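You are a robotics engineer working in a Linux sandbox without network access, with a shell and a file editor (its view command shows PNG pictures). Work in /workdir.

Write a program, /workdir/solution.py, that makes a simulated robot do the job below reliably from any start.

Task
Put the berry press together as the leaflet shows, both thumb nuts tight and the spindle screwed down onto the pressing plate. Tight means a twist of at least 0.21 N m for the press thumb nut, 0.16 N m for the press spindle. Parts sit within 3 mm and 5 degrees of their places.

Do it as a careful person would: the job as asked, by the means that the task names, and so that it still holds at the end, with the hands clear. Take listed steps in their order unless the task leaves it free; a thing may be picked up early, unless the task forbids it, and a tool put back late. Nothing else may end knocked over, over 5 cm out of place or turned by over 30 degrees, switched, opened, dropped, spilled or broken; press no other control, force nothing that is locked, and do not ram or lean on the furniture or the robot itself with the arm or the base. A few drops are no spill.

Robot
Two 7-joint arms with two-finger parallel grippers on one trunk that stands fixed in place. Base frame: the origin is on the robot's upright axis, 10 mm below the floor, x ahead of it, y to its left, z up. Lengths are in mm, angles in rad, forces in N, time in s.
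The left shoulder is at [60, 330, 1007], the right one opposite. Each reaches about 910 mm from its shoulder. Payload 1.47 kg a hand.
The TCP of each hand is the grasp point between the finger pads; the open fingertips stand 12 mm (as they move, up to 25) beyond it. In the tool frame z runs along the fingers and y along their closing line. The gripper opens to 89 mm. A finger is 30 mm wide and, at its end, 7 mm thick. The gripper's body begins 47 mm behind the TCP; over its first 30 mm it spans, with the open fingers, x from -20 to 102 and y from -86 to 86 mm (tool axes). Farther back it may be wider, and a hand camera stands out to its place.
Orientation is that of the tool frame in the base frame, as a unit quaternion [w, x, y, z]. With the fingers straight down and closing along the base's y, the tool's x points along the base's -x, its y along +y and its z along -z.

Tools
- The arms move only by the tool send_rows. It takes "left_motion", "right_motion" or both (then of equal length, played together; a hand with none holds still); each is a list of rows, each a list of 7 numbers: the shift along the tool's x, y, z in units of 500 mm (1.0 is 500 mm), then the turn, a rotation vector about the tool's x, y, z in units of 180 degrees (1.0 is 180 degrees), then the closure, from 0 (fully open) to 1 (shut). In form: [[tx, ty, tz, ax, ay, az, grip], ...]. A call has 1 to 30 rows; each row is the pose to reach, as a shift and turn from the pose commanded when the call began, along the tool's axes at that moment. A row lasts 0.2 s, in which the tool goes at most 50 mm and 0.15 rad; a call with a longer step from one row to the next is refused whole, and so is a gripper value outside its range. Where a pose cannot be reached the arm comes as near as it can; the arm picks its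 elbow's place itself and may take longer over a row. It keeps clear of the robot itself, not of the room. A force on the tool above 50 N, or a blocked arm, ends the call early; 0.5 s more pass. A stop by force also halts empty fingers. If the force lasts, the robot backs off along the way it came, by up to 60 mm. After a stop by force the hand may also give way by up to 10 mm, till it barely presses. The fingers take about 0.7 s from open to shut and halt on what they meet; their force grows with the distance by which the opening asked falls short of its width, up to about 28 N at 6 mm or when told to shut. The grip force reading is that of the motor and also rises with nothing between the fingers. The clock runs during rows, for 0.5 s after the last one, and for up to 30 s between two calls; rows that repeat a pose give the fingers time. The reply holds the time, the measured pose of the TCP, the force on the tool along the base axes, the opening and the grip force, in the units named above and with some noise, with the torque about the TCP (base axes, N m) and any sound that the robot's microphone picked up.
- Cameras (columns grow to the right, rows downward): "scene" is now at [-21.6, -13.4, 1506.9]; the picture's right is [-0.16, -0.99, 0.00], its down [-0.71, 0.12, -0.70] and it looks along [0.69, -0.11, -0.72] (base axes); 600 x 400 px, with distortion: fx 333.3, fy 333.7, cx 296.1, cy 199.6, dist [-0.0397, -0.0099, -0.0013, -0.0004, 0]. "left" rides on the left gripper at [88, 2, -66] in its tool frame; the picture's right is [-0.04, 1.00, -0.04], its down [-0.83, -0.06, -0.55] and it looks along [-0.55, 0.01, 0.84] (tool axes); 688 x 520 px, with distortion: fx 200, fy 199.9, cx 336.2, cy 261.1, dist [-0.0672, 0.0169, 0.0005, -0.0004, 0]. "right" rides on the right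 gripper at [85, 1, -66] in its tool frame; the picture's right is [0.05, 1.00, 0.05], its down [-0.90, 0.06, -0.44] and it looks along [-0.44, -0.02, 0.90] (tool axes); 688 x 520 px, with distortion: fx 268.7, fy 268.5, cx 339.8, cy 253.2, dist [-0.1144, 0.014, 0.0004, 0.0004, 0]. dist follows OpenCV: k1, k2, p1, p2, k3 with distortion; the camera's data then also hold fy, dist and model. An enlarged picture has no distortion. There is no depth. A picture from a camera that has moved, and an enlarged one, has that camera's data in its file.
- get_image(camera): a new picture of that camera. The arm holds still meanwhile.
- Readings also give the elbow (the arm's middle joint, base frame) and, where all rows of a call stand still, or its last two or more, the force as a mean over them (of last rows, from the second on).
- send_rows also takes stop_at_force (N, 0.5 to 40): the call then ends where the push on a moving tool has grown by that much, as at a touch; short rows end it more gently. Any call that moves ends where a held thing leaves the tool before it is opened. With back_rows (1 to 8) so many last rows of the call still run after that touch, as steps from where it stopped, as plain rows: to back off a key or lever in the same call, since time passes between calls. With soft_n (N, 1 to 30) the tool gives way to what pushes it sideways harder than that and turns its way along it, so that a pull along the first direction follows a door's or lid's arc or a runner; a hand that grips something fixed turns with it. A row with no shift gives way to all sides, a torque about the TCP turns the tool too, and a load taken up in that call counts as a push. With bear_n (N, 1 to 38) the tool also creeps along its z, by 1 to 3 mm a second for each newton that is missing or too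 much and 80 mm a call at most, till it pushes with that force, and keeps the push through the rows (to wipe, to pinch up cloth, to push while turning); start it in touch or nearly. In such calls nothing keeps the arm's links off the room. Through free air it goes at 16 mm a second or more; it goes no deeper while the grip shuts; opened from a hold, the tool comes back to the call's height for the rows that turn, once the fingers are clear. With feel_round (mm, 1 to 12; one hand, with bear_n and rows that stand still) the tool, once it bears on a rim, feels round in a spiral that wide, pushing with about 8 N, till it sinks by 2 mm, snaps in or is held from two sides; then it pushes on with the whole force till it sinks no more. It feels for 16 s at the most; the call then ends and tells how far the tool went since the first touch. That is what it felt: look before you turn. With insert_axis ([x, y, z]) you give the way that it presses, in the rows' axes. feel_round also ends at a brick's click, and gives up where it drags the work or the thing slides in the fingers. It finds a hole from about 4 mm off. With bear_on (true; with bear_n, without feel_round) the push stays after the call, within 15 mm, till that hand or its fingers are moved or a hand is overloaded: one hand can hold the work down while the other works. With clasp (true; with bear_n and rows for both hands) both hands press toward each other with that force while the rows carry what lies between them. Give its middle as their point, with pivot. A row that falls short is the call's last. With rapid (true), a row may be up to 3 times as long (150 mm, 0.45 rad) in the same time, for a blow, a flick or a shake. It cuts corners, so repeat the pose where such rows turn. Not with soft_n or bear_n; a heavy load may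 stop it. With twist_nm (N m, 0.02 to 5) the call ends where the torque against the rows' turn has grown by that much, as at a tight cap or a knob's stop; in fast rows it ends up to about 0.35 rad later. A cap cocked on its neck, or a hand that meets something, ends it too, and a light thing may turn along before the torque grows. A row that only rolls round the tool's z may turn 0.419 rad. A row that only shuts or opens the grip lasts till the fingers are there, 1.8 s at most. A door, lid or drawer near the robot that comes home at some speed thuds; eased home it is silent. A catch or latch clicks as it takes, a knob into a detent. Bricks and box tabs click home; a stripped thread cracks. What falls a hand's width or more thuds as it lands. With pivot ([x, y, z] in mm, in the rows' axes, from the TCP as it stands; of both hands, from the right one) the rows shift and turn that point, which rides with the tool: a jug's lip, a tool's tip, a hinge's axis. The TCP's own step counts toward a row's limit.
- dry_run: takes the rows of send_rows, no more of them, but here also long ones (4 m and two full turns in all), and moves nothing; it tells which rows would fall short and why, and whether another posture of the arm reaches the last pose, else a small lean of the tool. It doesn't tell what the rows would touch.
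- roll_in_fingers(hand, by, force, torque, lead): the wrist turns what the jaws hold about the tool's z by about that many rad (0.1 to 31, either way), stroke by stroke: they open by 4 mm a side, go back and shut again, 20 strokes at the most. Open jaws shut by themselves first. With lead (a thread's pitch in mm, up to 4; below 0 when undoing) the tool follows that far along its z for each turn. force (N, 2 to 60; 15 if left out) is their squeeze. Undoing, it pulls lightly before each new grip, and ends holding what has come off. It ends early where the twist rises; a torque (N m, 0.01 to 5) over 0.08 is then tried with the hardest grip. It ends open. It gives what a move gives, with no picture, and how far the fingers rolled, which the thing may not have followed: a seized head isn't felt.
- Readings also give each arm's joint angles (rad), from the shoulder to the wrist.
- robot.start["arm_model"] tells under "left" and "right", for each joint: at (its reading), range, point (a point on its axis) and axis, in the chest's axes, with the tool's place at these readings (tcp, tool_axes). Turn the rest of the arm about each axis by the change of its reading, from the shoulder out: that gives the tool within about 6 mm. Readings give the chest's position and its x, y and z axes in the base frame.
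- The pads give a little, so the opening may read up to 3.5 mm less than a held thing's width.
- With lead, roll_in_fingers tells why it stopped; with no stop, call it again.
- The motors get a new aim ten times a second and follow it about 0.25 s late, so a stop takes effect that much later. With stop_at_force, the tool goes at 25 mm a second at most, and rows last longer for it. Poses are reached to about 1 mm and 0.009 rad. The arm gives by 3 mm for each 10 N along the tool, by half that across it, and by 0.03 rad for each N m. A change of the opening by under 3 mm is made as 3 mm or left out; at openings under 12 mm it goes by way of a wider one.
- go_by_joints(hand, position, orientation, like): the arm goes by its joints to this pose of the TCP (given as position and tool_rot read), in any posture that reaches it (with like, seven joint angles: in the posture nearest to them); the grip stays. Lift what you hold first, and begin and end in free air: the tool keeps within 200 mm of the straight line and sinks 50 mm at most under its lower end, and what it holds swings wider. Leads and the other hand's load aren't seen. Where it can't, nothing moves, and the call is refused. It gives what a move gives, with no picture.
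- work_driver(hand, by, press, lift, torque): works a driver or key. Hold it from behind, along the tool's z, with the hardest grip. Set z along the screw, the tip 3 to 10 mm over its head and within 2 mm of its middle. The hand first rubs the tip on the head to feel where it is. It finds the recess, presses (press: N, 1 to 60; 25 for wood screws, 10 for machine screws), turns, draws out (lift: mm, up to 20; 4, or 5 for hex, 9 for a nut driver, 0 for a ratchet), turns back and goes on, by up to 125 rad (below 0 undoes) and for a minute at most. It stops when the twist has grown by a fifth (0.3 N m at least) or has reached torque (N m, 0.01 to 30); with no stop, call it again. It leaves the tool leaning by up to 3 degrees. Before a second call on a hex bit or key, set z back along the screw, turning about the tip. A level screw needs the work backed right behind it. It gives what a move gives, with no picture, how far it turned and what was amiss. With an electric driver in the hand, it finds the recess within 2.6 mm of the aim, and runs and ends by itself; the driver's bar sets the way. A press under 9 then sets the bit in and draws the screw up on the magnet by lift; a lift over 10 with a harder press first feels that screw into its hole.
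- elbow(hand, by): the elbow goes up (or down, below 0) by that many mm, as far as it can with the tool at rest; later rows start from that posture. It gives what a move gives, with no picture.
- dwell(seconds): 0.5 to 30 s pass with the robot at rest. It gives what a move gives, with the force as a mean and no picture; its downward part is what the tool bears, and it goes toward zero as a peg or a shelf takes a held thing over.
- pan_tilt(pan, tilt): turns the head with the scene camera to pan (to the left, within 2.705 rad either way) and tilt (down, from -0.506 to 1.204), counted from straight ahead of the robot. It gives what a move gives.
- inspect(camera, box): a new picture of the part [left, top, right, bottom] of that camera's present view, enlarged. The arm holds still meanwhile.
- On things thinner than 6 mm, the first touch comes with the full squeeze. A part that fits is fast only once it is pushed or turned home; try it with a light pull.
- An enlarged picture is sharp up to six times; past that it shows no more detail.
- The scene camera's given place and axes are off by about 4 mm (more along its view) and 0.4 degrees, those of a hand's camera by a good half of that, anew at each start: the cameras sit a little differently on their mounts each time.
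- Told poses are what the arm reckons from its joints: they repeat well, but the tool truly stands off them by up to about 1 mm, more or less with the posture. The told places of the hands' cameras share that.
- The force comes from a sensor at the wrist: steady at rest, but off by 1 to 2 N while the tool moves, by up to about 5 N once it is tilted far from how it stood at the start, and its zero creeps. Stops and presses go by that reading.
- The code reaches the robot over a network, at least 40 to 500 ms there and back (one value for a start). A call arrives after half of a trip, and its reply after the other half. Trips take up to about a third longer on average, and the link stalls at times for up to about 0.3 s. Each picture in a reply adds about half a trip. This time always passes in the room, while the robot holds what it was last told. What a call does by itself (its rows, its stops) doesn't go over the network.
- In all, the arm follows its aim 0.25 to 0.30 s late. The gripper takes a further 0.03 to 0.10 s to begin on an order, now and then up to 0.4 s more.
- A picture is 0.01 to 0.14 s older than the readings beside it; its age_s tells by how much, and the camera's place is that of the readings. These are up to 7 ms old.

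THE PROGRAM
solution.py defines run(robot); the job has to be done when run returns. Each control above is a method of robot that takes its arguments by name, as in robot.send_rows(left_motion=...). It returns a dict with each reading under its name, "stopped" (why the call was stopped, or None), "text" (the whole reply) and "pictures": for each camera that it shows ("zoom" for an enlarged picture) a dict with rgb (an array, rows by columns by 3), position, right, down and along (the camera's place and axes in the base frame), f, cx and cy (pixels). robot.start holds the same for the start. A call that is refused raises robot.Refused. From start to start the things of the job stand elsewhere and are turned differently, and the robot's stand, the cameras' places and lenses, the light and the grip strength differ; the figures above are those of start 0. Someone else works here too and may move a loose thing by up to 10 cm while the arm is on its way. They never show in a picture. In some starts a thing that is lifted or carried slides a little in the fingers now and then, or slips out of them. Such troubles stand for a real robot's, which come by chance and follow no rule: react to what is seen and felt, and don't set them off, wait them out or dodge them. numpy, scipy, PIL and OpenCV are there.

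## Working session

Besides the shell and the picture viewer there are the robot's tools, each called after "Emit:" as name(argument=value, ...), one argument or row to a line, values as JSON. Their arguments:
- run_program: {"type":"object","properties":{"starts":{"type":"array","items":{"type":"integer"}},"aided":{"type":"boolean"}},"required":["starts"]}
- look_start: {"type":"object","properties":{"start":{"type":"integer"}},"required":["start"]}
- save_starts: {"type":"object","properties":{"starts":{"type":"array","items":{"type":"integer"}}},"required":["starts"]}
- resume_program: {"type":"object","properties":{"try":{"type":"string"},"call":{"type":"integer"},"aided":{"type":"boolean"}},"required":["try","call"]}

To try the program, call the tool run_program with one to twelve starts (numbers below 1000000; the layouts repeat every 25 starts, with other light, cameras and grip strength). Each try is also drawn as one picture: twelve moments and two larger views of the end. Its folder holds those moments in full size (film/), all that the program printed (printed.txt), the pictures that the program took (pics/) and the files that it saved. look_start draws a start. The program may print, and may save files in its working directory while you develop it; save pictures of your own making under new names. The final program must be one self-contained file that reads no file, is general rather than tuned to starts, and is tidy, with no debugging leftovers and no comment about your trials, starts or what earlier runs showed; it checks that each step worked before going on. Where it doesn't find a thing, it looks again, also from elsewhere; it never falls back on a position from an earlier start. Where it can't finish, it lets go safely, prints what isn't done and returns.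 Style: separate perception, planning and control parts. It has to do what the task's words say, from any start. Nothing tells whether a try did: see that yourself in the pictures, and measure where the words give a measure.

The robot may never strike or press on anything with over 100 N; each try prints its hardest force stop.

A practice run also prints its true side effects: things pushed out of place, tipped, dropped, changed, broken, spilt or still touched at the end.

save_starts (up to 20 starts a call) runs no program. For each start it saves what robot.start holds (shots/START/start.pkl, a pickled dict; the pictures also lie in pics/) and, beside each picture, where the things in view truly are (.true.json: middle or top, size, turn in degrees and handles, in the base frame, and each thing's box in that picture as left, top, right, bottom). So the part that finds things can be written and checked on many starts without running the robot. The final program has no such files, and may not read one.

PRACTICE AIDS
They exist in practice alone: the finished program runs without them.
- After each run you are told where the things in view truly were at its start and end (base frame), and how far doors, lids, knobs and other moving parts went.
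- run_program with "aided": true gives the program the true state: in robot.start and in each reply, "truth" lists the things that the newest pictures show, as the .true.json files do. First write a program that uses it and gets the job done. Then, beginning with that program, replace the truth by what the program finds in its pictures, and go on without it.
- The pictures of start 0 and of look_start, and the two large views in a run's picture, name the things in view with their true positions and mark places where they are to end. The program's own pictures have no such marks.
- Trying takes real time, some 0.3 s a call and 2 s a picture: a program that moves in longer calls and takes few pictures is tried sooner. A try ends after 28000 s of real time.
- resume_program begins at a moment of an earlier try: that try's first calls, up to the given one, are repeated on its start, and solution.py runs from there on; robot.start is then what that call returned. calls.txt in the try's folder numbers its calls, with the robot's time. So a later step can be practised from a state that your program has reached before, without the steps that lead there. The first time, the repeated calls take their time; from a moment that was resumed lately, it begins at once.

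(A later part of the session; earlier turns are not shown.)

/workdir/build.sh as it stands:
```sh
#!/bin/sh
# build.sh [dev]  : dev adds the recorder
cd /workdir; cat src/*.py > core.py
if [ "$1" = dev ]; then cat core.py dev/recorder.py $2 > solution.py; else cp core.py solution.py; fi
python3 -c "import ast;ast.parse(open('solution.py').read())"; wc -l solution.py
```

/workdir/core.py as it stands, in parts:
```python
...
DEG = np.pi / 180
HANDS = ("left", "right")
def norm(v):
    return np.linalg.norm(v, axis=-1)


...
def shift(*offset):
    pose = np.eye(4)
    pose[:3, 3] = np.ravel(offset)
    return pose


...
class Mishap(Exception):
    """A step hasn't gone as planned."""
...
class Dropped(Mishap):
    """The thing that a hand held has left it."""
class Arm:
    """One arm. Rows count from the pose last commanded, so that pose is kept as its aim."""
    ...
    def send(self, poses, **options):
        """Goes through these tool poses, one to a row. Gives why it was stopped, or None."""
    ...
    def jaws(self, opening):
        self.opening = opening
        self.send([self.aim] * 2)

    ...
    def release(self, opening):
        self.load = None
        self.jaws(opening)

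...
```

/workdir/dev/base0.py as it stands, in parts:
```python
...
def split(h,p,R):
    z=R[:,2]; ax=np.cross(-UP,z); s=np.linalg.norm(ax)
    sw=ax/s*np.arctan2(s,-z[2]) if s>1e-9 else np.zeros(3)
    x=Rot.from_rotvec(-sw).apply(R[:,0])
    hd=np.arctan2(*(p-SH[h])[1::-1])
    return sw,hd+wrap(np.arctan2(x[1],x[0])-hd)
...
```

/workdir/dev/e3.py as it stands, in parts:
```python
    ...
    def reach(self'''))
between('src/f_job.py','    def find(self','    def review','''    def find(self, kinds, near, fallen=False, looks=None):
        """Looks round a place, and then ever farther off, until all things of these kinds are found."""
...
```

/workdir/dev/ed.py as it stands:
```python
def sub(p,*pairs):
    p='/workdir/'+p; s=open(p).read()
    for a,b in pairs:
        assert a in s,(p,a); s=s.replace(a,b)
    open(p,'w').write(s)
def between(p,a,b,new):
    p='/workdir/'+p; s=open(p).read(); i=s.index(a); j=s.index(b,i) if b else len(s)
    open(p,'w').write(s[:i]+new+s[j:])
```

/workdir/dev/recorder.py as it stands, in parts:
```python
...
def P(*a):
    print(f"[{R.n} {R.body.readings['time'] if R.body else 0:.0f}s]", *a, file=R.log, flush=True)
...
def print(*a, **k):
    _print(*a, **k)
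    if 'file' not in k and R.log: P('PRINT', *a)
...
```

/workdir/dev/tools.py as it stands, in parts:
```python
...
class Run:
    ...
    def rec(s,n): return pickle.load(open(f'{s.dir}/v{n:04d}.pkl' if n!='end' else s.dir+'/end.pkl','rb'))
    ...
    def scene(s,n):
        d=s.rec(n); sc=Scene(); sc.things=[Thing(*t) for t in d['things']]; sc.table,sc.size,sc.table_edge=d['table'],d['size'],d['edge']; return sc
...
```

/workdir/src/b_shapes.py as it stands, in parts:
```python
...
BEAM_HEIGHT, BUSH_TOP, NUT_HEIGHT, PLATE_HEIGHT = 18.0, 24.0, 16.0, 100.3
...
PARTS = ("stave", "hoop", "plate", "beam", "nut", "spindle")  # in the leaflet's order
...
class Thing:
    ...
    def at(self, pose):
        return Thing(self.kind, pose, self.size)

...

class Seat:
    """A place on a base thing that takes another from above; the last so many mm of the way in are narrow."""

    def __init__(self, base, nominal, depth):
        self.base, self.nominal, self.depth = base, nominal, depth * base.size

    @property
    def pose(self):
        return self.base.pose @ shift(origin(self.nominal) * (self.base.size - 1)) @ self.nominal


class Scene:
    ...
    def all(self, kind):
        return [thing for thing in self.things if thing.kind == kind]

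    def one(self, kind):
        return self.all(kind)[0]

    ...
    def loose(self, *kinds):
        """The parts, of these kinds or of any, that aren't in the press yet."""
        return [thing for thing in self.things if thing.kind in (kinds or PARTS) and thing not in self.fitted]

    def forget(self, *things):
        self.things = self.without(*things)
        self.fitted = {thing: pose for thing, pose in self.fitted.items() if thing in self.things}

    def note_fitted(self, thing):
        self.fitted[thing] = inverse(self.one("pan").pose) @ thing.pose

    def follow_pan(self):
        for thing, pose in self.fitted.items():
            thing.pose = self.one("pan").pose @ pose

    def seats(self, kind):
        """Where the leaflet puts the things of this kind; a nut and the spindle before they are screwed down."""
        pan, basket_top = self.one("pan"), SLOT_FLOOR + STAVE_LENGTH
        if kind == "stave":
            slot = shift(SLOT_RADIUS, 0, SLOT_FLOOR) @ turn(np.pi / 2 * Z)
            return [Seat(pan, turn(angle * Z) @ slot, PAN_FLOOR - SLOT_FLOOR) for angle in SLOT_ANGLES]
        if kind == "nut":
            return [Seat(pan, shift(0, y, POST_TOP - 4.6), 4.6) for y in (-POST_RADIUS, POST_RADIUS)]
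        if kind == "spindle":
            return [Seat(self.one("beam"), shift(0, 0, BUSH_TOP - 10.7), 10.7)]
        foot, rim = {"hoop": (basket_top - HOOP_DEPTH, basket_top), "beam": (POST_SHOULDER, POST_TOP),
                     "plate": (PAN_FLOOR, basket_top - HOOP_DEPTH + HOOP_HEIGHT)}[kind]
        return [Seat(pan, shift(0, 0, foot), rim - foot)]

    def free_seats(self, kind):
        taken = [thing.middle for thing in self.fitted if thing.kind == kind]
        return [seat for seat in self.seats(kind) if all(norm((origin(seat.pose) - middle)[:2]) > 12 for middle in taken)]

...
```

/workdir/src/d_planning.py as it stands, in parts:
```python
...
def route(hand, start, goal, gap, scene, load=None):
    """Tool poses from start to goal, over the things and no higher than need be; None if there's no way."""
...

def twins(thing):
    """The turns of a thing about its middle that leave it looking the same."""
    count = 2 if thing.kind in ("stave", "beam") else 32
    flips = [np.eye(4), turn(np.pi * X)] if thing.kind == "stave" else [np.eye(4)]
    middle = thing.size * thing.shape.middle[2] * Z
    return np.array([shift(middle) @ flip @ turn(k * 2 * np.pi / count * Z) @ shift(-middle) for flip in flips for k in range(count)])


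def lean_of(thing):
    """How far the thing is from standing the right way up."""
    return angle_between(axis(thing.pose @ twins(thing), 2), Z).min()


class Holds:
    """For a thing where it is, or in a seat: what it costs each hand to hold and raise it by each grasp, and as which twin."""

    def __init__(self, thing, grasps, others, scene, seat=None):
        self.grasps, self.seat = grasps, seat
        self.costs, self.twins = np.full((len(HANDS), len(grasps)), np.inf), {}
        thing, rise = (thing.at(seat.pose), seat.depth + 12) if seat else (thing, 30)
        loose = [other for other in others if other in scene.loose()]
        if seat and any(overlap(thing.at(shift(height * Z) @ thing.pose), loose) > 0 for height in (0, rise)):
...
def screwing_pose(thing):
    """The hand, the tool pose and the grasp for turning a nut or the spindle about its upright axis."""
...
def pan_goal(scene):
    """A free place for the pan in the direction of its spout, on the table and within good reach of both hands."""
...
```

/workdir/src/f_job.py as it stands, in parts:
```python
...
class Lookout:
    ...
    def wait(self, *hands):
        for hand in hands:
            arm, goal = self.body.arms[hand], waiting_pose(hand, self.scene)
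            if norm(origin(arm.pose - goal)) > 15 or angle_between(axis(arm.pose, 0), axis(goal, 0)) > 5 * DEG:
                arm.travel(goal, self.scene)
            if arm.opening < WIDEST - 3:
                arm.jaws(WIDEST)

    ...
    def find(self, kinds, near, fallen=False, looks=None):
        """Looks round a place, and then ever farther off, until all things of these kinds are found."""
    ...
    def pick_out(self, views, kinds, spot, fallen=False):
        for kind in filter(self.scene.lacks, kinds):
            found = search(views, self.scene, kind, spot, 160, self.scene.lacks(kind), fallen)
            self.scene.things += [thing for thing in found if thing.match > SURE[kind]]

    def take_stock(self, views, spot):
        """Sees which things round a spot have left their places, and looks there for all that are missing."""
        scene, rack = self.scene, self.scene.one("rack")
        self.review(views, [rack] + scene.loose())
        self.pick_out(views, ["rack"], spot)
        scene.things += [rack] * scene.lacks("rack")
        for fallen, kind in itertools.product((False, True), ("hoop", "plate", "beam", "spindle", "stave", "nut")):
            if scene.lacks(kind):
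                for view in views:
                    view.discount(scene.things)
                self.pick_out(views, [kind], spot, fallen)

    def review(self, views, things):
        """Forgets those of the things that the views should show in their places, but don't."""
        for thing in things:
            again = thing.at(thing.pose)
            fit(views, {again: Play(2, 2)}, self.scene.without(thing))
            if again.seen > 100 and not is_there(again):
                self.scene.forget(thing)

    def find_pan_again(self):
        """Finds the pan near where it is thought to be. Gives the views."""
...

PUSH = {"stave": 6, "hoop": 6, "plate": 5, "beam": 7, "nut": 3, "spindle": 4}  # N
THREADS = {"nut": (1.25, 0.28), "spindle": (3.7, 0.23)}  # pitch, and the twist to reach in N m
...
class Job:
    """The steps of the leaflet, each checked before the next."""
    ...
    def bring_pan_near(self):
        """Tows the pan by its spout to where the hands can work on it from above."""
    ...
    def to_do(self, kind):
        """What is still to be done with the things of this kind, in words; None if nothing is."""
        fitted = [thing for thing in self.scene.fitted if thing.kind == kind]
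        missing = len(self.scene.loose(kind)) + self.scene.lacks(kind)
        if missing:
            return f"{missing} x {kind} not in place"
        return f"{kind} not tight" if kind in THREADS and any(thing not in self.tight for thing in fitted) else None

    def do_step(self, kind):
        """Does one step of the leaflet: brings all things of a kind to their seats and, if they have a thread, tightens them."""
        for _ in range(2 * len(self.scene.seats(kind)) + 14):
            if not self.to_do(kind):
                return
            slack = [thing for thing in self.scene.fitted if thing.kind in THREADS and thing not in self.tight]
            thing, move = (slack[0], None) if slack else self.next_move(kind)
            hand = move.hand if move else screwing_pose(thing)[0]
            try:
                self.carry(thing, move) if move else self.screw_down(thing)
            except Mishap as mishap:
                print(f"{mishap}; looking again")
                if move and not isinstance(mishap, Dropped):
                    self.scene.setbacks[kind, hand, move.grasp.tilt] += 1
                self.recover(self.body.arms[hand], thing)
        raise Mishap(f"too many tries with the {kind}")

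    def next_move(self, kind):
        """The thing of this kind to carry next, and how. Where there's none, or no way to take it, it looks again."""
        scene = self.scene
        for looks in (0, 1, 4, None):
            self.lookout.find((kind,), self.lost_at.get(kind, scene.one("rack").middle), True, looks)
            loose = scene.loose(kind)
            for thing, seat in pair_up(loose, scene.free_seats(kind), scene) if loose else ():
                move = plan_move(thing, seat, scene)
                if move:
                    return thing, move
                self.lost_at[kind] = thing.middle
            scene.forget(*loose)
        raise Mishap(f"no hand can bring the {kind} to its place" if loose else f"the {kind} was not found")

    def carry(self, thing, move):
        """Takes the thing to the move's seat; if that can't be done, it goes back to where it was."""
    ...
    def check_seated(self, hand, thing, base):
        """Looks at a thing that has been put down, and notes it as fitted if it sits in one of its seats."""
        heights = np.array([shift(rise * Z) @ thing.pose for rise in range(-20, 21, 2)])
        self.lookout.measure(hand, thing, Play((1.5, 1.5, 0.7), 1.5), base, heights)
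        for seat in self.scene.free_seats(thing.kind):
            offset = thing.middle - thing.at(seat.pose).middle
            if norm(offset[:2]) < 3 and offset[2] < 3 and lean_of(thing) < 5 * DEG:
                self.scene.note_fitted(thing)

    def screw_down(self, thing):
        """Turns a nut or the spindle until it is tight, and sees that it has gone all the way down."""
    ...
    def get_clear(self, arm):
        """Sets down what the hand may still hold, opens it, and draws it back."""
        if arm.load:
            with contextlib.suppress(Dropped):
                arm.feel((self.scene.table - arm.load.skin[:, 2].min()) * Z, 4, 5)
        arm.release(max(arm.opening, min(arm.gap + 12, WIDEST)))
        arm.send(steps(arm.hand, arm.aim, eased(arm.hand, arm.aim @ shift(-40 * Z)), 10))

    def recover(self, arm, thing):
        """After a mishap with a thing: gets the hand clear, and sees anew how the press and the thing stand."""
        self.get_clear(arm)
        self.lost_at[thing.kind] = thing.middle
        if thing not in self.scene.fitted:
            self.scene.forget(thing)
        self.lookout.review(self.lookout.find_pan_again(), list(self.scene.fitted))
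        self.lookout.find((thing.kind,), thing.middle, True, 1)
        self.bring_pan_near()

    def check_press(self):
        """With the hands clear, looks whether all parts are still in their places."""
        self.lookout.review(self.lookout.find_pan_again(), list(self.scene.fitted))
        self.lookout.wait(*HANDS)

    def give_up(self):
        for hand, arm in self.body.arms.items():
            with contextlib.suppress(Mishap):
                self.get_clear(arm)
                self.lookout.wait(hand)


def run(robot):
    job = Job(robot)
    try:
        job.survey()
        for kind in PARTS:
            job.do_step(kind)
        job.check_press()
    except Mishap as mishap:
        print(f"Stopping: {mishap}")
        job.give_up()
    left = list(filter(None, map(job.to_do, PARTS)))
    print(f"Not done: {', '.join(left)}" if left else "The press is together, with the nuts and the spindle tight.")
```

```bash
cd /workdir/dev && cat > e4.py <<'EOF'
from ed import *
between('src/f_job.py','    def do_step','    def next_move','''    def assemble(self):
        """Works at the leaflet's first unfinished step until none is left, and a last look at the press agrees."""
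        for _ in range(MOST_ACTIONS):
            if not any(map(self.to_do, PARTS)):
                self.check_press()
            kind = next(filter(self.to_do, PARTS), None)
            if not kind:
                return
            self.act(kind)
        raise Mishap("too much has gone wrong")

    def act(self, kind):
        """Tightens what is slack, or else carries one thing of this kind."""
        slack = [thing for thing in self.scene.fitted if thing.kind == kind and kind in THREADS and thing not in self.tight]
        thing, move = (slack[0], None) if slack else self.next_move(kind)
        hand = move.hand if move else screwing_pose(thing)[0]
        try:
            if move:
                self.carry(thing, move)
            else:
                self.screw_down(thing)
        except Mishap as mishap:
            print(f"{mishap}; looking again")
            if move and not isinstance(mishap, Dropped):
                self.scene.setbacks[kind, hand, move.grasp.tilt] += 1
            self.recover(self.body.arms[hand], thing)

''')
between('src/f_job.py','    def recover','    def give_up','''    def recover(self, arm, thing):
        """After a mishap with a thing: gets the hand clear, and sees anew how the press and the thing stand."""
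        self.get_clear(arm)
        self.lost_at[thing.kind] = thing.middle
        if thing not in self.scene.fitted:
            self.scene.forget(thing)
        self.check_press()
        self.lookout.find((thing.kind,), thing.middle, True, 1)
        with contextlib.suppress(Mishap):
            self.bring_pan_near()

    def check_press(self):
        """Looks whether the parts last put in are still there; they keep the earlier ones in their places."""
        views = self.lookout.find_pan_again()
        for kind in reversed(PARTS):
            self.lookout.review(views, [thing for thing in self.scene.fitted if thing.kind == kind])
            if kind not in THREADS and not self.to_do(kind):
                break

''')
sub('src/f_job.py',('''        for kind in PARTS:
            job.do_step(kind)
        job.check_press()
''','''        job.assemble()
        job.lookout.wait(*HANDS)
'''),
('''PUSH = {''','''MOST_ACTIONS = 45
PUSH = {'''),
('''        for seat in self.scene.free_seats(thing.kind):
            offset = thing.middle - thing.at(seat.pose).middle
            if norm(offset[:2]) < 3 and offset[2] < 3 and lean_of(thing) < 5 * DEG:
                self.scene.note_fitted(thing)
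''','''        self.scene.note_if_seated(thing)
'''),
('''                self.pick_out(views, [kind], spot, fallen)
''','''                self.pick_out(views, [kind], spot, fallen)
        for thing in scene.loose():
            scene.note_if_seated(thing)
'''))
# move twins / lean_of to the shapes part
s=open('/workdir/src/d_planning.py').read(); i=s.index('def twins'); j=s.index('class Holds'); part=s[i:j]; open('/workdir/src/d_planning.py','w').write(s[:i]+s[j:])
sub('src/b_shapes.py',('class Seat:',part+'class Seat:'),
('''    def follow_pan''','''    def note_if_seated(self, thing):
        for seat in self.free_seats(thing.kind):
            offset = thing.middle - thing.at(seat.pose).middle
            if norm(offset[:2]) < 3 and -25 < offset[2] < 3 and lean_of(thing) < 5 * DEG:
                self.note_fitted(thing)

    def follow_pan'''),
('''            return [Seat(self.one("beam"), shift(0, 0, BUSH_TOP - 10.7), 10.7)]''','''            return [Seat(beam, shift(0, 0, BUSH_TOP - 10.7), 10.7) for beam in self.all("beam") if beam in self.fitted]'''))
EOF
python3 e4.py; cat > x_drop.py <<'EOF'
import random
class D: plan = None; picks = collections.Counter(); failed = set(); on = False
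def _mkplan(body):
    g = random.Random(int(abs(body.robot.start['right_position'][0] * 10 + body.robot.start['left_position'][1] * 70)) + SEED)
    D.g = g; D.plan = DROPS(g)
_travel0 = Arm.travel
def _travel(self, goal, scene):
    if self.load and D.on:
        D.on = False; kind = self.load.kind; D.picks[kind] += 1
        if (kind, D.picks[kind]) in D.plan:
            poses = route(self.hand, self.aim, goal, self.gap, scene, self.load)
            if poses:
                k = D.g.randint(1, 3) if D.g.random() < .5 else D.g.randint(1, len(poses) - 1)
                self.send(poses[:k]); at = self.load.middle; self.release(self.gap + 5); self.send(poses[k:k + 1] * 3); self.jaws(0)
                P('DROP', kind, k, len(poses), at)
                raise Dropped(f"test drop {kind} {k}/{len(poses)}")
    _travel0(self, goal, scene)
Arm.travel = _travel
_act0 = Job.act
def _act(self, kind):
    if D.plan is None: _mkplan(self.body)
    D.on = True
    try: _act0(self, kind)
    except Mishap as m:
        print('SKIP', m); D.failed.add(kind); self.give_up()
        if kind == 'beam': D.failed.add('spindle')
Job.act = _act
_todo0 = Job.to_do
Job.to_do = lambda self, kind: None if kind in D.failed else _todo0(self, kind)
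Job.screw_down = lambda self, thing: self.tight.append(thing)
SEED = 0
DROPS = lambda g: {('stave', g.randint(1, 3)), ('stave', g.randint(6, 9)), ('nut', g.randint(1, 2)), (g.choice(('hoop', 'plate', 'beam', 'spindle')), 1)}
EOF
cd ..; ./build.sh dev dev/x_drop.py; cd dev; cat > q6.py <<'EOF'
from tools import *
for d in sorted(glob.glob('../runs/022_*')):
    r=Run(d[8:]); n=[n for n in r.ns if 'survey>find>' in r.rec(n)['where']][0]; sc=r.scene(n); n2=[n for n in r.ns if 'bring' in r.rec(n)['where']][0]
    s2=r.scene(n2); sc.things+=[t for t in s2.things if t.kind in('hoop','plate','beam')]
    print(pan_goal(sc), [l.split('s ')[-1].strip() for l in open(r.dir+'/log.txt') if 'pan_goal' in l][:1])
EOF
python3 q6.py
```

```text
1938 solution.py
[600.  -91.2 748.5] ['[600.  -91.2 748.5]']
[605.9 -81.5 732.4] ['[605.9 -81.5 732.4]']
[595.3 -74.9 746.5] ['[595.3 -74.9 746.5]']
[576.8 -67.8 725.9] ['[576.8 -67.8 725.9]']
[603.5 -90.5 738.3] ['[603.5 -90.5 738.3]']
[ 596.2 -121.   728.5] ['[ 596.2 -121.   728.5]']
[ 571.9 -191.1  752.6] ['[ 571.9 -191.1  752.6]']
[603.6 -82.6 742.9] ['[603.6 -82.6 742.9]']
```

Emit:
run_program(
  starts=[25,26,28,30,31,35,36,12],
  aided=true,
)

```text
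start 25: the program ran to its end; ended at 1186 s after 648 calls; force stops 0; side effects: none; picture: runs/024_start25/film.png
truly, at the start (base frame, mm): press pan middle [842.0, -128.0, 850.0], turned -103.0 degrees; basket stave middle [590.0, 188.0, 811.0], turned 89.0 degrees; basket stave middle [588.0, 104.0, 811.0], turned 89.0 degrees; basket stave middle [634.0, 187.0, 811.0], turned 89.0 degrees; basket stave middle [632.0, 103.0, 811.0], turned 89.0 degrees; basket stave middle [679.0, 186.0, 811.0], turned -91.0 degrees; basket stave middle [677.0, 102.0, 811.0], turned -91.0 degrees; basket stave middle [724.0, 185.0, 811.0], turned -91.0 degrees; basket stave middle [722.0, 101.0, 811.0], turned -91.0 degrees; basket hoop middle [715.0, -503.0, 772.0], turned -91.0 degrees; pressing plate middle [759.0, -320.0, 813.0], turned 143.0 degrees; press beam middle [599.0, -409.0, 785.0], turned -109.0 degrees; press thumb nut middle [591.0, 275.0, 770.0], turned -139.0 degrees; press thumb nut middle [597.0, 335.0, 758.0], turned -88.0 degrees; press spindle middle [656.0, 309.0, 772.0], turned 106.0 degrees
truly, at the end (base frame, mm): press pan middle [601.0, -97.0, 850.0], turned -100.0 degrees; basket stave middle [564.0, -68.0, 842.0], turned 58.0 degrees; basket stave middle [628.0, -157.0, 842.0], turned 13.0 degrees; basket stave middle [605.0, 59.0, 782.0], turned -132.0 degrees; basket stave middle [664.0, -130.0, 842.0], turned 58.0 degrees; basket stave middle [601.0, -41.0, 842.0], turned 13.0 degrees; basket stave middle [582.0, -150.0, 842.0], turned -32.0 degrees; basket stave middle [556.0, -113.0, 842.0], turned -77.0 degrees; basket stave middle [672.0, -86.0, 842.0], turned -77.0 degrees; basket hoop middle [615.0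, -99.0, 885.0], turned -113.0 degrees; pressing plate middle [615.0, -99.0, 860.0], turned 172.0 degrees; press beam middle [615.0, -100.0, 930.0], turned -100.0 degrees; press thumb nut middle [632.0, 4.0, 950.0], turned -171.0 degrees; press thumb nut middle [597.0, -202.0, 950.0], turned -67.0 degrees; press spindle middle [615.0, -100.0, 979.0], turned -137.0 degrees; hoop board middle [675.0, -434.0, 762.0], turned -91.0 degrees
test drop stave 2/16; looking again
the stave isn't where it should be; looking again
test drop stave 7/11; looking again
SKIP no hand can bring the stave to its place
test drop plate 3/19; looking again
test drop nut 1/19; looking again
The press is together, with the nuts and the spindle tight.
real 1484s cpu 168s

start 26: the program ran to its end; ended at 1163 s after 628 calls; force stops 0; side effects: none; picture: runs/024_start26/film.png
truly, at the start (base frame, mm): press pan middle [880.0, -122.0, 828.0], turned -89.0 degrees; basket stave middle [567.0, 205.0, 791.0], turned 92.0 degrees; basket stave middle [572.0, 126.0, 791.0], turned -85.0 degrees; basket stave middle [592.0, 221.0, 791.0], turned 93.0 degrees; basket stave middle [613.0, 129.0, 791.0], turned 93.0 degrees; basket stave middle [650.0, 210.0, 791.0], turned -87.0 degrees; basket stave middle [655.0, 131.0, 791.0], turned -87.0 degrees; basket stave middle [692.0, 212.0, 791.0], turned -87.0 degrees; basket stave middle [696.0, 134.0, 791.0], turned -87.0 degrees; basket hoop middle [756.0, -477.0, 754.0], turned -89.0 degrees; pressing plate middle [755.0, -322.0, 792.0], turned -89.0 degrees; press beam middle [639.0, -434.0, 766.0], turned -78.0 degrees; press thumb nut middle [632.0, 365.0, 741.0], turned -107.0 degrees; press thumb nut middle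 [626.0, 266.0, 752.0], turned -170.0 degrees; press spindle middle [766.0, 300.0, 754.0], turned 168.0 degrees
truly, at the end (base frame, mm): press pan middle [587.0, -75.0, 828.0], turned -101.0 degrees; basket stave middle [611.0, -132.0, 820.0], turned 11.0 degrees; basket stave middle [646.0, -108.0, 820.0], turned -124.0 degrees; basket stave middle [570.0, 220.0, 786.0], turned 93.0 degrees; basket stave middle [570.0, -124.0, 820.0], turned 146.0 degrees; basket stave middle [589.0, -23.0, 820.0], turned 11.0 degrees; basket stave middle [554.0, -47.0, 820.0], turned -124.0 degrees; basket stave middle [631.0, -31.0, 820.0], turned -34.0 degrees; basket stave middle [546.0, -89.0, 820.0], turned -78.0 degrees; basket hoop middle [600.0, -77.0, 860.0], turned 148.0 degrees; pressing plate middle [601.0, -76.0, 837.0], turned -65.0 degrees; press beam middle [601.0, -77.0, 902.0], turned 79.0 degrees; press thumb nut middle [619.0, 18.0, 921.0], turned -125.0 degrees; press thumb nut middle [581.0, -173.0, 921.0], turned -136.0 degrees; press spindle middle [601.0, -77.0, 944.0], turned -153.0 degrees
test drop stave 2/26; looking again
test drop stave 1/21; looking again
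SKIP no hand can bring the stave to its place
test drop beam 6/29; looking again
test drop nut 6/20; looking again
The press is together, with the nuts and the spindle tight.
real 1367s cpu 136s

start 28: the program ran to its end; ended at 2133 s after 867 calls; force stops 0; side effects: none; picture: runs/024_start28/film.png
truly, at the start (base frame, mm): press pan middle [738.0, -233.0, 831.0], turned -87.0 degrees; basket stave middle [550.0, 76.0, 792.0], turned 89.0 degrees; basket stave middle [548.0, -8.0, 792.0], turned 89.0 degrees; basket stave middle [595.0, 75.0, 792.0], turned -90.0 degrees; basket stave middle [593.0, -9.0, 792.0], turned 89.0 degrees; basket stave middle [639.0, 74.0, 792.0], turned -91.0 degrees; basket stave middle [637.0, -10.0, 792.0], turned -91.0 degrees; basket stave middle [683.0, 73.0, 792.0], turned -91.0 degrees; basket stave middle [682.0, -11.0, 792.0], turned -91.0 degrees; basket hoop middle [652.0, -586.0, 753.0], turned -94.0 degrees; pressing plate middle [666.0, -435.0, 793.0], turned -94.0 degrees; press beam middle [523.0, -499.0, 766.0], turned 88.0 degrees; press thumb nut middle [577.0, 251.0, 739.0], turned 173.0 degrees; press thumb nut middle [642.0, 243.0, 739.0], turned 105.0 degrees; press spindle middle [535.0, 163.0, 754.0], turned 149.0 degrees; stave board middle [649.0, 59.0, 754.0], turned -91.0 degrees
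truly, at the end (base frame, mm): press pan middle [549.0, -188.0, 831.0], turned -108.0 degrees; basket stave middle [622.0, -188.0, 823.0], turned -85.0 degrees; basket stave middle [600.0, -147.0, 823.0], turned -40.0 degrees; basket stave middle [608.0, -230.0, 823.0], turned -130.0 degrees; basket stave middle [568.0, -251.0, 823.0], turned 5.0 degrees; basket stave middle [517.0, -241.0, 796.0], turned 158.0 degrees; basket stave middle [557.0, -133.0, 823.0], turned 5.0 degrees; basket stave middle [682.0, 11.0, 762.0], turned 19.0 degrees; basket stave middle [518.0, -154.0, 823.0], turned -130.0 degrees; basket hoop middle [563.0, -192.0, 865.0], turned -123.0 degrees; pressing plate middle [879.0, -226.0, 764.0], turned -107.0 degrees; press beam middle [562.0, -192.0, 910.0], turned -108.0 degrees; press thumb nut middle [531.0, -291.0, 933.0], turned -120.0 degrees; press thumb nut middle [594.0, -94.0, 933.0], turned 27.0 degrees; press spindle middle [562.0, -192.0, 960.0], turned 169.0 degrees; hoop board middle [615.0, -517.0, 742.0], turned -94.0 degrees
test drop stave 24/32; looking again
the right arm was stopped: stopped in row 3 (right hand): the force on the tool changed by as much as was asked; the commanded pose now lies on the row's line, as far along as the tool got; looking again
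the left arm was stopped: stopped in row 3 (left hand): the force on the tool changed by as much as was asked; the commanded pose now lies on the row's line, as far along as the tool got; looking again
the left arm was stopped: the arm fell short; looking again
test drop stave 1/23; looking again
the stave isn't where it should be; looking again
SKIP no hand can bring the stave to its place
test drop plate 8/19; looking again
SKIP no hand can bring the plate to its place
test drop nut 2/27; looking again
The press is together, with the nuts and the spindle tight.
real 2687s cpu 715s

start 30: the program ran to its end; ended at 1611 s after 759 calls; force stops 0; side effects: none; picture: runs/024_start30/film.png
truly, at the start (base frame, mm): press pan middle [756.0, -295.0, 836.0], turned -101.0 degrees; basket stave middle [603.0, 76.0, 799.0], turned 76.0 degrees; basket stave middle [584.0, -2.0, 799.0], turned 76.0 degrees; basket stave middle [645.0, 66.0, 799.0], turned 76.0 degrees; basket stave middle [625.0, -12.0, 799.0], turned -105.0 degrees; basket stave middle [686.0, 55.0, 799.0], turned -104.0 degrees; basket stave middle [667.0, -23.0, 799.0], turned -104.0 degrees; basket stave middle [727.0, 45.0, 799.0], turned -104.0 degrees; basket stave middle [708.0, -33.0, 799.0], turned -104.0 degrees; basket hoop middle [551.0, -628.0, 762.0], turned -108.0 degrees; pressing plate middle [630.0, -510.0, 801.0], turned -124.0 degrees; press beam middle [447.0, -528.0, 775.0], turned -125.0 degrees; press thumb nut middle [704.0, 207.0, 748.0], turned 149.0 degrees; press thumb nut middle [619.0, 232.0, 748.0], turned -48.0 degrees; press spindle middle [829.0, 182.0, 756.0], turned 15.0 degrees; hoop board middle [533.0, -547.0, 752.0], turned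 -108.0 degrees
truly, at the end (base frame, mm): press pan middle [550.0, -175.0, 836.0], turned -124.0 degrees; basket stave middle [609.0, -152.0, 828.0], turned -57.0 degrees; basket stave middle [550.0, -239.0, 828.0], turned -12.0 degrees; basket stave middle [616.0, -195.0, 828.0], turned -102.0 degrees; basket stave middle [593.0, -231.0, 828.0], turned -147.0 degrees; basket stave middle [530.0, -136.0, 828.0], turned -147.0 degrees; basket stave middle [506.0, -171.0, 828.0], turned -102.0 degrees; basket stave middle [513.0, -213.0, 828.0], turned 123.0 degrees; basket stave middle [572.0, -127.0, 828.0], turned 168.0 degrees; basket hoop middle [561.0, -182.0, 870.0], turned -84.0 degrees; pressing plate middle [562.0, -183.0, 846.0], turned -80.0 degrees; press beam middle [560.0, -182.0, 913.0], turned -124.0 degrees; press thumb nut middle [617.0, -101.0, 934.0], turned 78.0 degrees; press thumb nut middle [632.0, 17.0, 785.0], turned -14.0 degrees; press spindle middle [560.0, -182.0, 956.0], turned 130.0 degrees; hoop board middle [533.0, -547.0, 752.0], turned -108.0 degrees
test drop stave 3/14; looking again
test drop stave 5/20; looking again
test drop nut 1/25; looking again
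SKIP no hand can bring the nut to its place
test drop spindle 2/29; looking again
the left arm was stopped: it has no clear way; looking again
The press is together, with the nuts and the spindle tight.
real 1889s cpu 209s

start 31: the program ran to its end; ended at 1085 s after 552 calls; force stops 0; side effects: none; picture: runs/024_start31/film.png
truly, at the start (base frame, mm): press pan middle [822.0, -138.0, 833.0], turned -89.0 degrees; basket stave middle [592.0, 183.0, 796.0], turned 91.0 degrees; basket stave middle [592.0, 104.0, 796.0], turned 91.0 degrees; basket stave middle [633.0, 183.0, 796.0], turned 91.0 degrees; basket stave middle [634.0, 104.0, 796.0], turned 91.0 degrees; basket stave middle [675.0, 183.0, 796.0], turned -89.0 degrees; basket stave middle [676.0, 105.0, 796.0], turned -89.0 degrees; basket stave middle [716.0, 184.0, 796.0], turned -89.0 degrees; basket stave middle [717.0, 105.0, 796.0], turned -89.0 degrees; basket hoop middle [730.0, -517.0, 760.0], turned -96.0 degrees; pressing plate middle [750.0, -347.0, 798.0], turned -96.0 degrees; press beam middle [626.0, -423.0, 772.0], turned 91.0 degrees; press thumb nut middle [678.0, 305.0, 747.0], turned 72.0 degrees; press thumb nut middle [721.0, 252.0, 758.0], turned -43.0 degrees; press spindle middle [585.0, 281.0, 760.0], turned 104.0 degrees
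truly, at the end (base frame, mm): press pan middle [597.0, -81.0, 833.0], turned -105.0 degrees; basket stave middle [602.0, -32.0, 825.0], turned -173.0 degrees; basket stave middle [617.0, -139.0, 825.0], turned 8.0 degrees; basket stave middle [554.0, -92.0, 825.0], turned 97.0 degrees; basket stave middle [653.0, -119.0, 825.0], turned 53.0 degrees; basket stave middle [565.0, -50.0, 825.0], turned -128.0 degrees; basket stave middle [643.0, -41.0, 825.0], turned -38.0 degrees; basket stave middle [576.0, -129.0, 825.0], turned -37.0 degrees; basket stave middle [708.0, 41.0, 760.0], turned 2.0 degrees; basket hoop middle [610.0, -85.0, 865.0], turned 46.0 degrees; pressing plate middle [610.0, -84.0, 842.0], turned -77.0 degrees; press beam middle [609.0, -85.0, 907.0], turned -105.0 degrees; press thumb nut middle [584.0, -178.0, 927.0], turned -71.0 degrees; press thumb nut middle [635.0, 9.0, 927.0], turned -65.0 degrees; press spindle middle [609.0, -85.0, 951.0], turned 160.0 degrees; hoop board middle [694.0, -438.0, 750.0], turned -96.0 degrees
test drop stave 8/11; looking again
SKIP no hand can bring the stave to its place
test drop hoop 2/30; looking again
test drop nut 3/31; looking again
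The press is together, with the nuts and the spindle tight.
real 1278s cpu 122s

start 35: the program ran to its end; ended at 1495 s after 729 calls; force stops 0; side effects: none; picture: runs/024_start35/film.png
truly, at the start (base frame, mm): press pan middle [781.0, -39.0, 834.0], turned -72.0 degrees; basket stave middle [548.0, 250.0, 798.0], turned -94.0 degrees; basket stave middle [542.0, 166.0, 798.0], turned 86.0 degrees; basket stave middle [590.0, 247.0, 798.0], turned -94.0 degrees; basket stave middle [584.0, 169.0, 798.0], turned -92.0 degrees; basket stave middle [631.0, 244.0, 798.0], turned -94.0 degrees; basket stave middle [625.0, 166.0, 798.0], turned -94.0 degrees; basket stave middle [673.0, 241.0, 798.0], turned -94.0 degrees; basket stave middle [667.0, 162.0, 798.0], turned -94.0 degrees; basket hoop middle [736.0, -407.0, 761.0], turned -84.0 degrees; pressing plate middle [708.0, -268.0, 798.0], turned 106.0 degrees; press beam middle [589.0, -349.0, 770.0], turned 81.0 degrees; press thumb nut middle [537.0, 384.0, 748.0], turned -77.0 degrees; press thumb nut middle [520.0, 305.0, 750.0], turned -80.0 degrees; press spindle middle [689.0, 427.0, 756.0], turned -90.0 degrees
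truly, at the end (base frame, mm): press pan middle [585.0, -57.0, 834.0], turned -84.0 degrees; basket stave middle [625.0, -103.0, 827.0], turned -151.0 degrees; basket stave middle [528.0, 36.0, 745.0], turned -34.0 degrees; basket stave middle [646.0, -28.0, 827.0], turned -61.0 degrees; basket stave middle [545.0, -40.0, 827.0], turned -106.0 degrees; basket stave middle [583.0, -109.0, 827.0], turned -16.0 degrees; basket stave middle [550.0, -82.0, 827.0], turned -61.0 degrees; basket stave middle [571.0, -7.0, 827.0], turned -151.0 degrees; basket stave middle [614.0, -2.0, 827.0], turned -16.0 degrees; basket hoop middle [598.0, -55.0, 867.0], turned 3.0 degrees; pressing plate middle [599.0, -55.0, 843.0], turned 131.0 degrees; press beam middle [599.0, -55.0, 909.0], turned 96.0 degrees; press thumb nut middle [536.0, 368.0, 753.0], turned -6.0 degrees; press thumb nut middle [588.0, 201.0, 784.0], turned -4.0 degrees; press spindle middle [599.0, -55.0, 952.0], turned -110.0 degrees
test drop stave 2/20; looking again
test drop stave 3/38; looking again
SKIP no hand can bring the stave to its place
test drop plate 3/18; looking again
test drop nut 3/25; looking again
the nut slipped out of the left hand; looking again
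the nut isn't where it should be; looking again
SKIP no hand can bring the nut to its place
The press is together, with the nuts and the spindle tight.
real 1873s cpu 362s

start 36: the program ran to its end; ended at 1776 s after 876 calls; force stops 0; side effects: none; picture: runs/024_start36/film.png
truly, at the start (base frame, mm): press pan middle [809.0, -279.0, 837.0], turned -93.0 degrees; basket stave middle [575.0, 47.0, 799.0], turned 84.0 degrees; basket stave middle [566.0, -34.0, 799.0], turned 84.0 degrees; basket stave middle [618.0, 42.0, 799.0], turned 84.0 degrees; basket stave middle [609.0, -38.0, 799.0], turned 84.0 degrees; basket stave middle [660.0, 37.0, 799.0], turned -96.0 degrees; basket stave middle [651.0, -43.0, 799.0], turned -96.0 degrees; basket stave middle [703.0, 32.0, 799.0], turned -96.0 degrees; basket stave middle [694.0, -48.0, 799.0], turned -96.0 degrees; basket hoop middle [634.0, -641.0, 761.0], turned -96.0 degrees; pressing plate middle [656.0, -471.0, 800.0], turned -96.0 degrees; press beam middle [493.0, -557.0, 770.0], turned -122.0 degrees; press thumb nut middle [658.0, 88.0, 759.0], turned -177.0 degrees; press thumb nut middle [571.0, 179.0, 748.0], turned -149.0 degrees; press spindle middle [642.0, 230.0, 756.0], turned -83.0 degrees
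truly, at the end (base frame, mm): press pan middle [570.0, -229.0, 837.0], turned -105.0 degrees; basket stave middle [548.0, -277.0, 829.0], turned -37.0 degrees; basket stave middle [617.0, -187.0, 829.0], turned -38.0 degrees; basket stave middle [639.0, -224.0, 829.0], turned -83.0 degrees; basket stave middle [628.0, -267.0, 829.0], turned 53.0 degrees; basket stave middle [537.0, -198.0, 829.0], turned -127.0 degrees; basket stave middle [590.0, -289.0, 829.0], turned -172.0 degrees; basket stave middle [567.0, -23.0, 771.0], turned 171.0 degrees; basket stave middle [575.0, -176.0, 829.0], turned -172.0 degrees; basket hoop middle [583.0, -232.0, 870.0], turned -55.0 degrees; pressing plate middle [583.0, -233.0, 846.0], turned -77.0 degrees; press beam middle [584.0, -232.0, 913.0], turned 75.0 degrees; press thumb nut middle [695.0, 76.0, 759.0], turned -42.0 degrees; press thumb nut middle [557.0, -328.0, 935.0], turned 165.0 degrees; press spindle middle [584.0, -232.0, 956.0], turned -153.0 degrees; hoop board middle [598.0, -562.0, 751.0], turned -96.0 degrees
test drop stave 2/23; looking again
test drop stave 22/23; looking again
the right arm was stopped: the arm fell short; looking again
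the right arm was stopped: the arm fell short; looking again
the fingers didn't close on the stave; looking again
the fingers didn't close on the stave; looking again
the fingers didn't close on the stave; looking again
SKIP no hand can bring the stave to its place
test drop nut 3/16; looking again
SKIP no hand can bring the nut to its place
test drop spindle 1/26; looking again
The press is together, with the nuts and the spindle tight.
real 2088s cpu 291s

start 12: the program ran to its end; ended at 1088 s after 615 calls; force stops 0; side effects: none; picture: runs/024_start12/film.png
truly, at the start (base frame, mm): press pan middle [773.0, -272.0, 832.0], turned -95.0 degrees; basket stave middle [588.0, 69.0, 795.0], turned 82.0 degrees; basket stave middle [578.0, -24.0, 795.0], turned 84.0 degrees; basket stave middle [629.0, 64.0, 795.0], turned 84.0 degrees; basket stave middle [621.0, -14.0, 795.0], turned 84.0 degrees; basket stave middle [671.0, 60.0, 795.0], turned -96.0 degrees; basket stave middle [663.0, -19.0, 795.0], turned -96.0 degrees; basket stave middle [713.0, 56.0, 795.0], turned -96.0 degrees; basket stave middle [705.0, -23.0, 795.0], turned -96.0 degrees; basket hoop middle [653.0, -633.0, 759.0], turned -96.0 degrees; pressing plate middle [675.0, -467.0, 797.0], turned -128.0 degrees; press beam middle [519.0, -557.0, 771.0], turned 73.0 degrees; press thumb nut middle [686.0, 145.0, 756.0], turned -99.0 degrees; press thumb nut middle [748.0, 175.0, 745.0], turned 111.0 degrees; press spindle middle [650.0, 216.0, 753.0], turned 146.0 degrees; hoop board middle [619.0, -553.0, 749.0], turned -96.0 degrees
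truly, at the end (base frame, mm): press pan middle [577.0, -196.0, 832.0], turned -113.0 degrees; basket stave middle [629.0, -163.0, 824.0], turned -46.0 degrees; basket stave middle [588.0, -258.0, 824.0], turned -1.0 degrees; basket stave middle [590.0, -146.0, 824.0], turned -1.0 degrees; basket stave middle [628.0, -241.0, 824.0], turned 44.0 degrees; basket stave middle [550.0, -161.0, 824.0], turned -136.0 degrees; basket stave middle [644.0, -203.0, 824.0], turned 89.0 degrees; basket stave middle [533.0, -200.0, 824.0], turned -91.0 degrees; basket stave middle [548.0, -240.0, 824.0], turned 134.0 degrees; basket hoop middle [590.0, -202.0, 865.0], turned -32.0 degrees; pressing plate middle [589.0, -202.0, 841.0], turned -108.0 degrees; press beam middle [590.0, -201.0, 907.0], turned -113.0 degrees; press thumb nut middle [628.0, -112.0, 926.0], turned 158.0 degrees; press thumb nut middle [729.0, -24.0, 758.0], turned 62.0 degrees; press spindle middle [590.0, -201.0, 952.0], turned 67.0 degrees; hoop board middle [619.0, -553.0, 749.0], turned -96.0 degrees
test drop stave 3/27; looking again
test drop stave 2/30; looking again
test drop plate 3/18; looking again
test drop nut 17/27; looking again
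SKIP no hand can bring the nut to its place
The press is together, with the nuts and the spindle tight.
real 1282s cpu 101s
```

```bash
cd /workdir; wc -l src/*.py; ls runs | tail -20
```

```text
  146 src/a_geometry.py
  305 src/b_shapes.py
  457 src/c_perception.py
  322 src/d_planning.py
  185 src/e_control.py
  413 src/f_job.py
 1828 total
022_start0
022_start1
022_start2
022_start4
022_start6
022_start7
022_start8
022_start9
023_start1
023_start4
023_start6
023_start8
024_start12
024_start25
024_start26
024_start28
024_start30
024_start31
024_start35
024_start36
```

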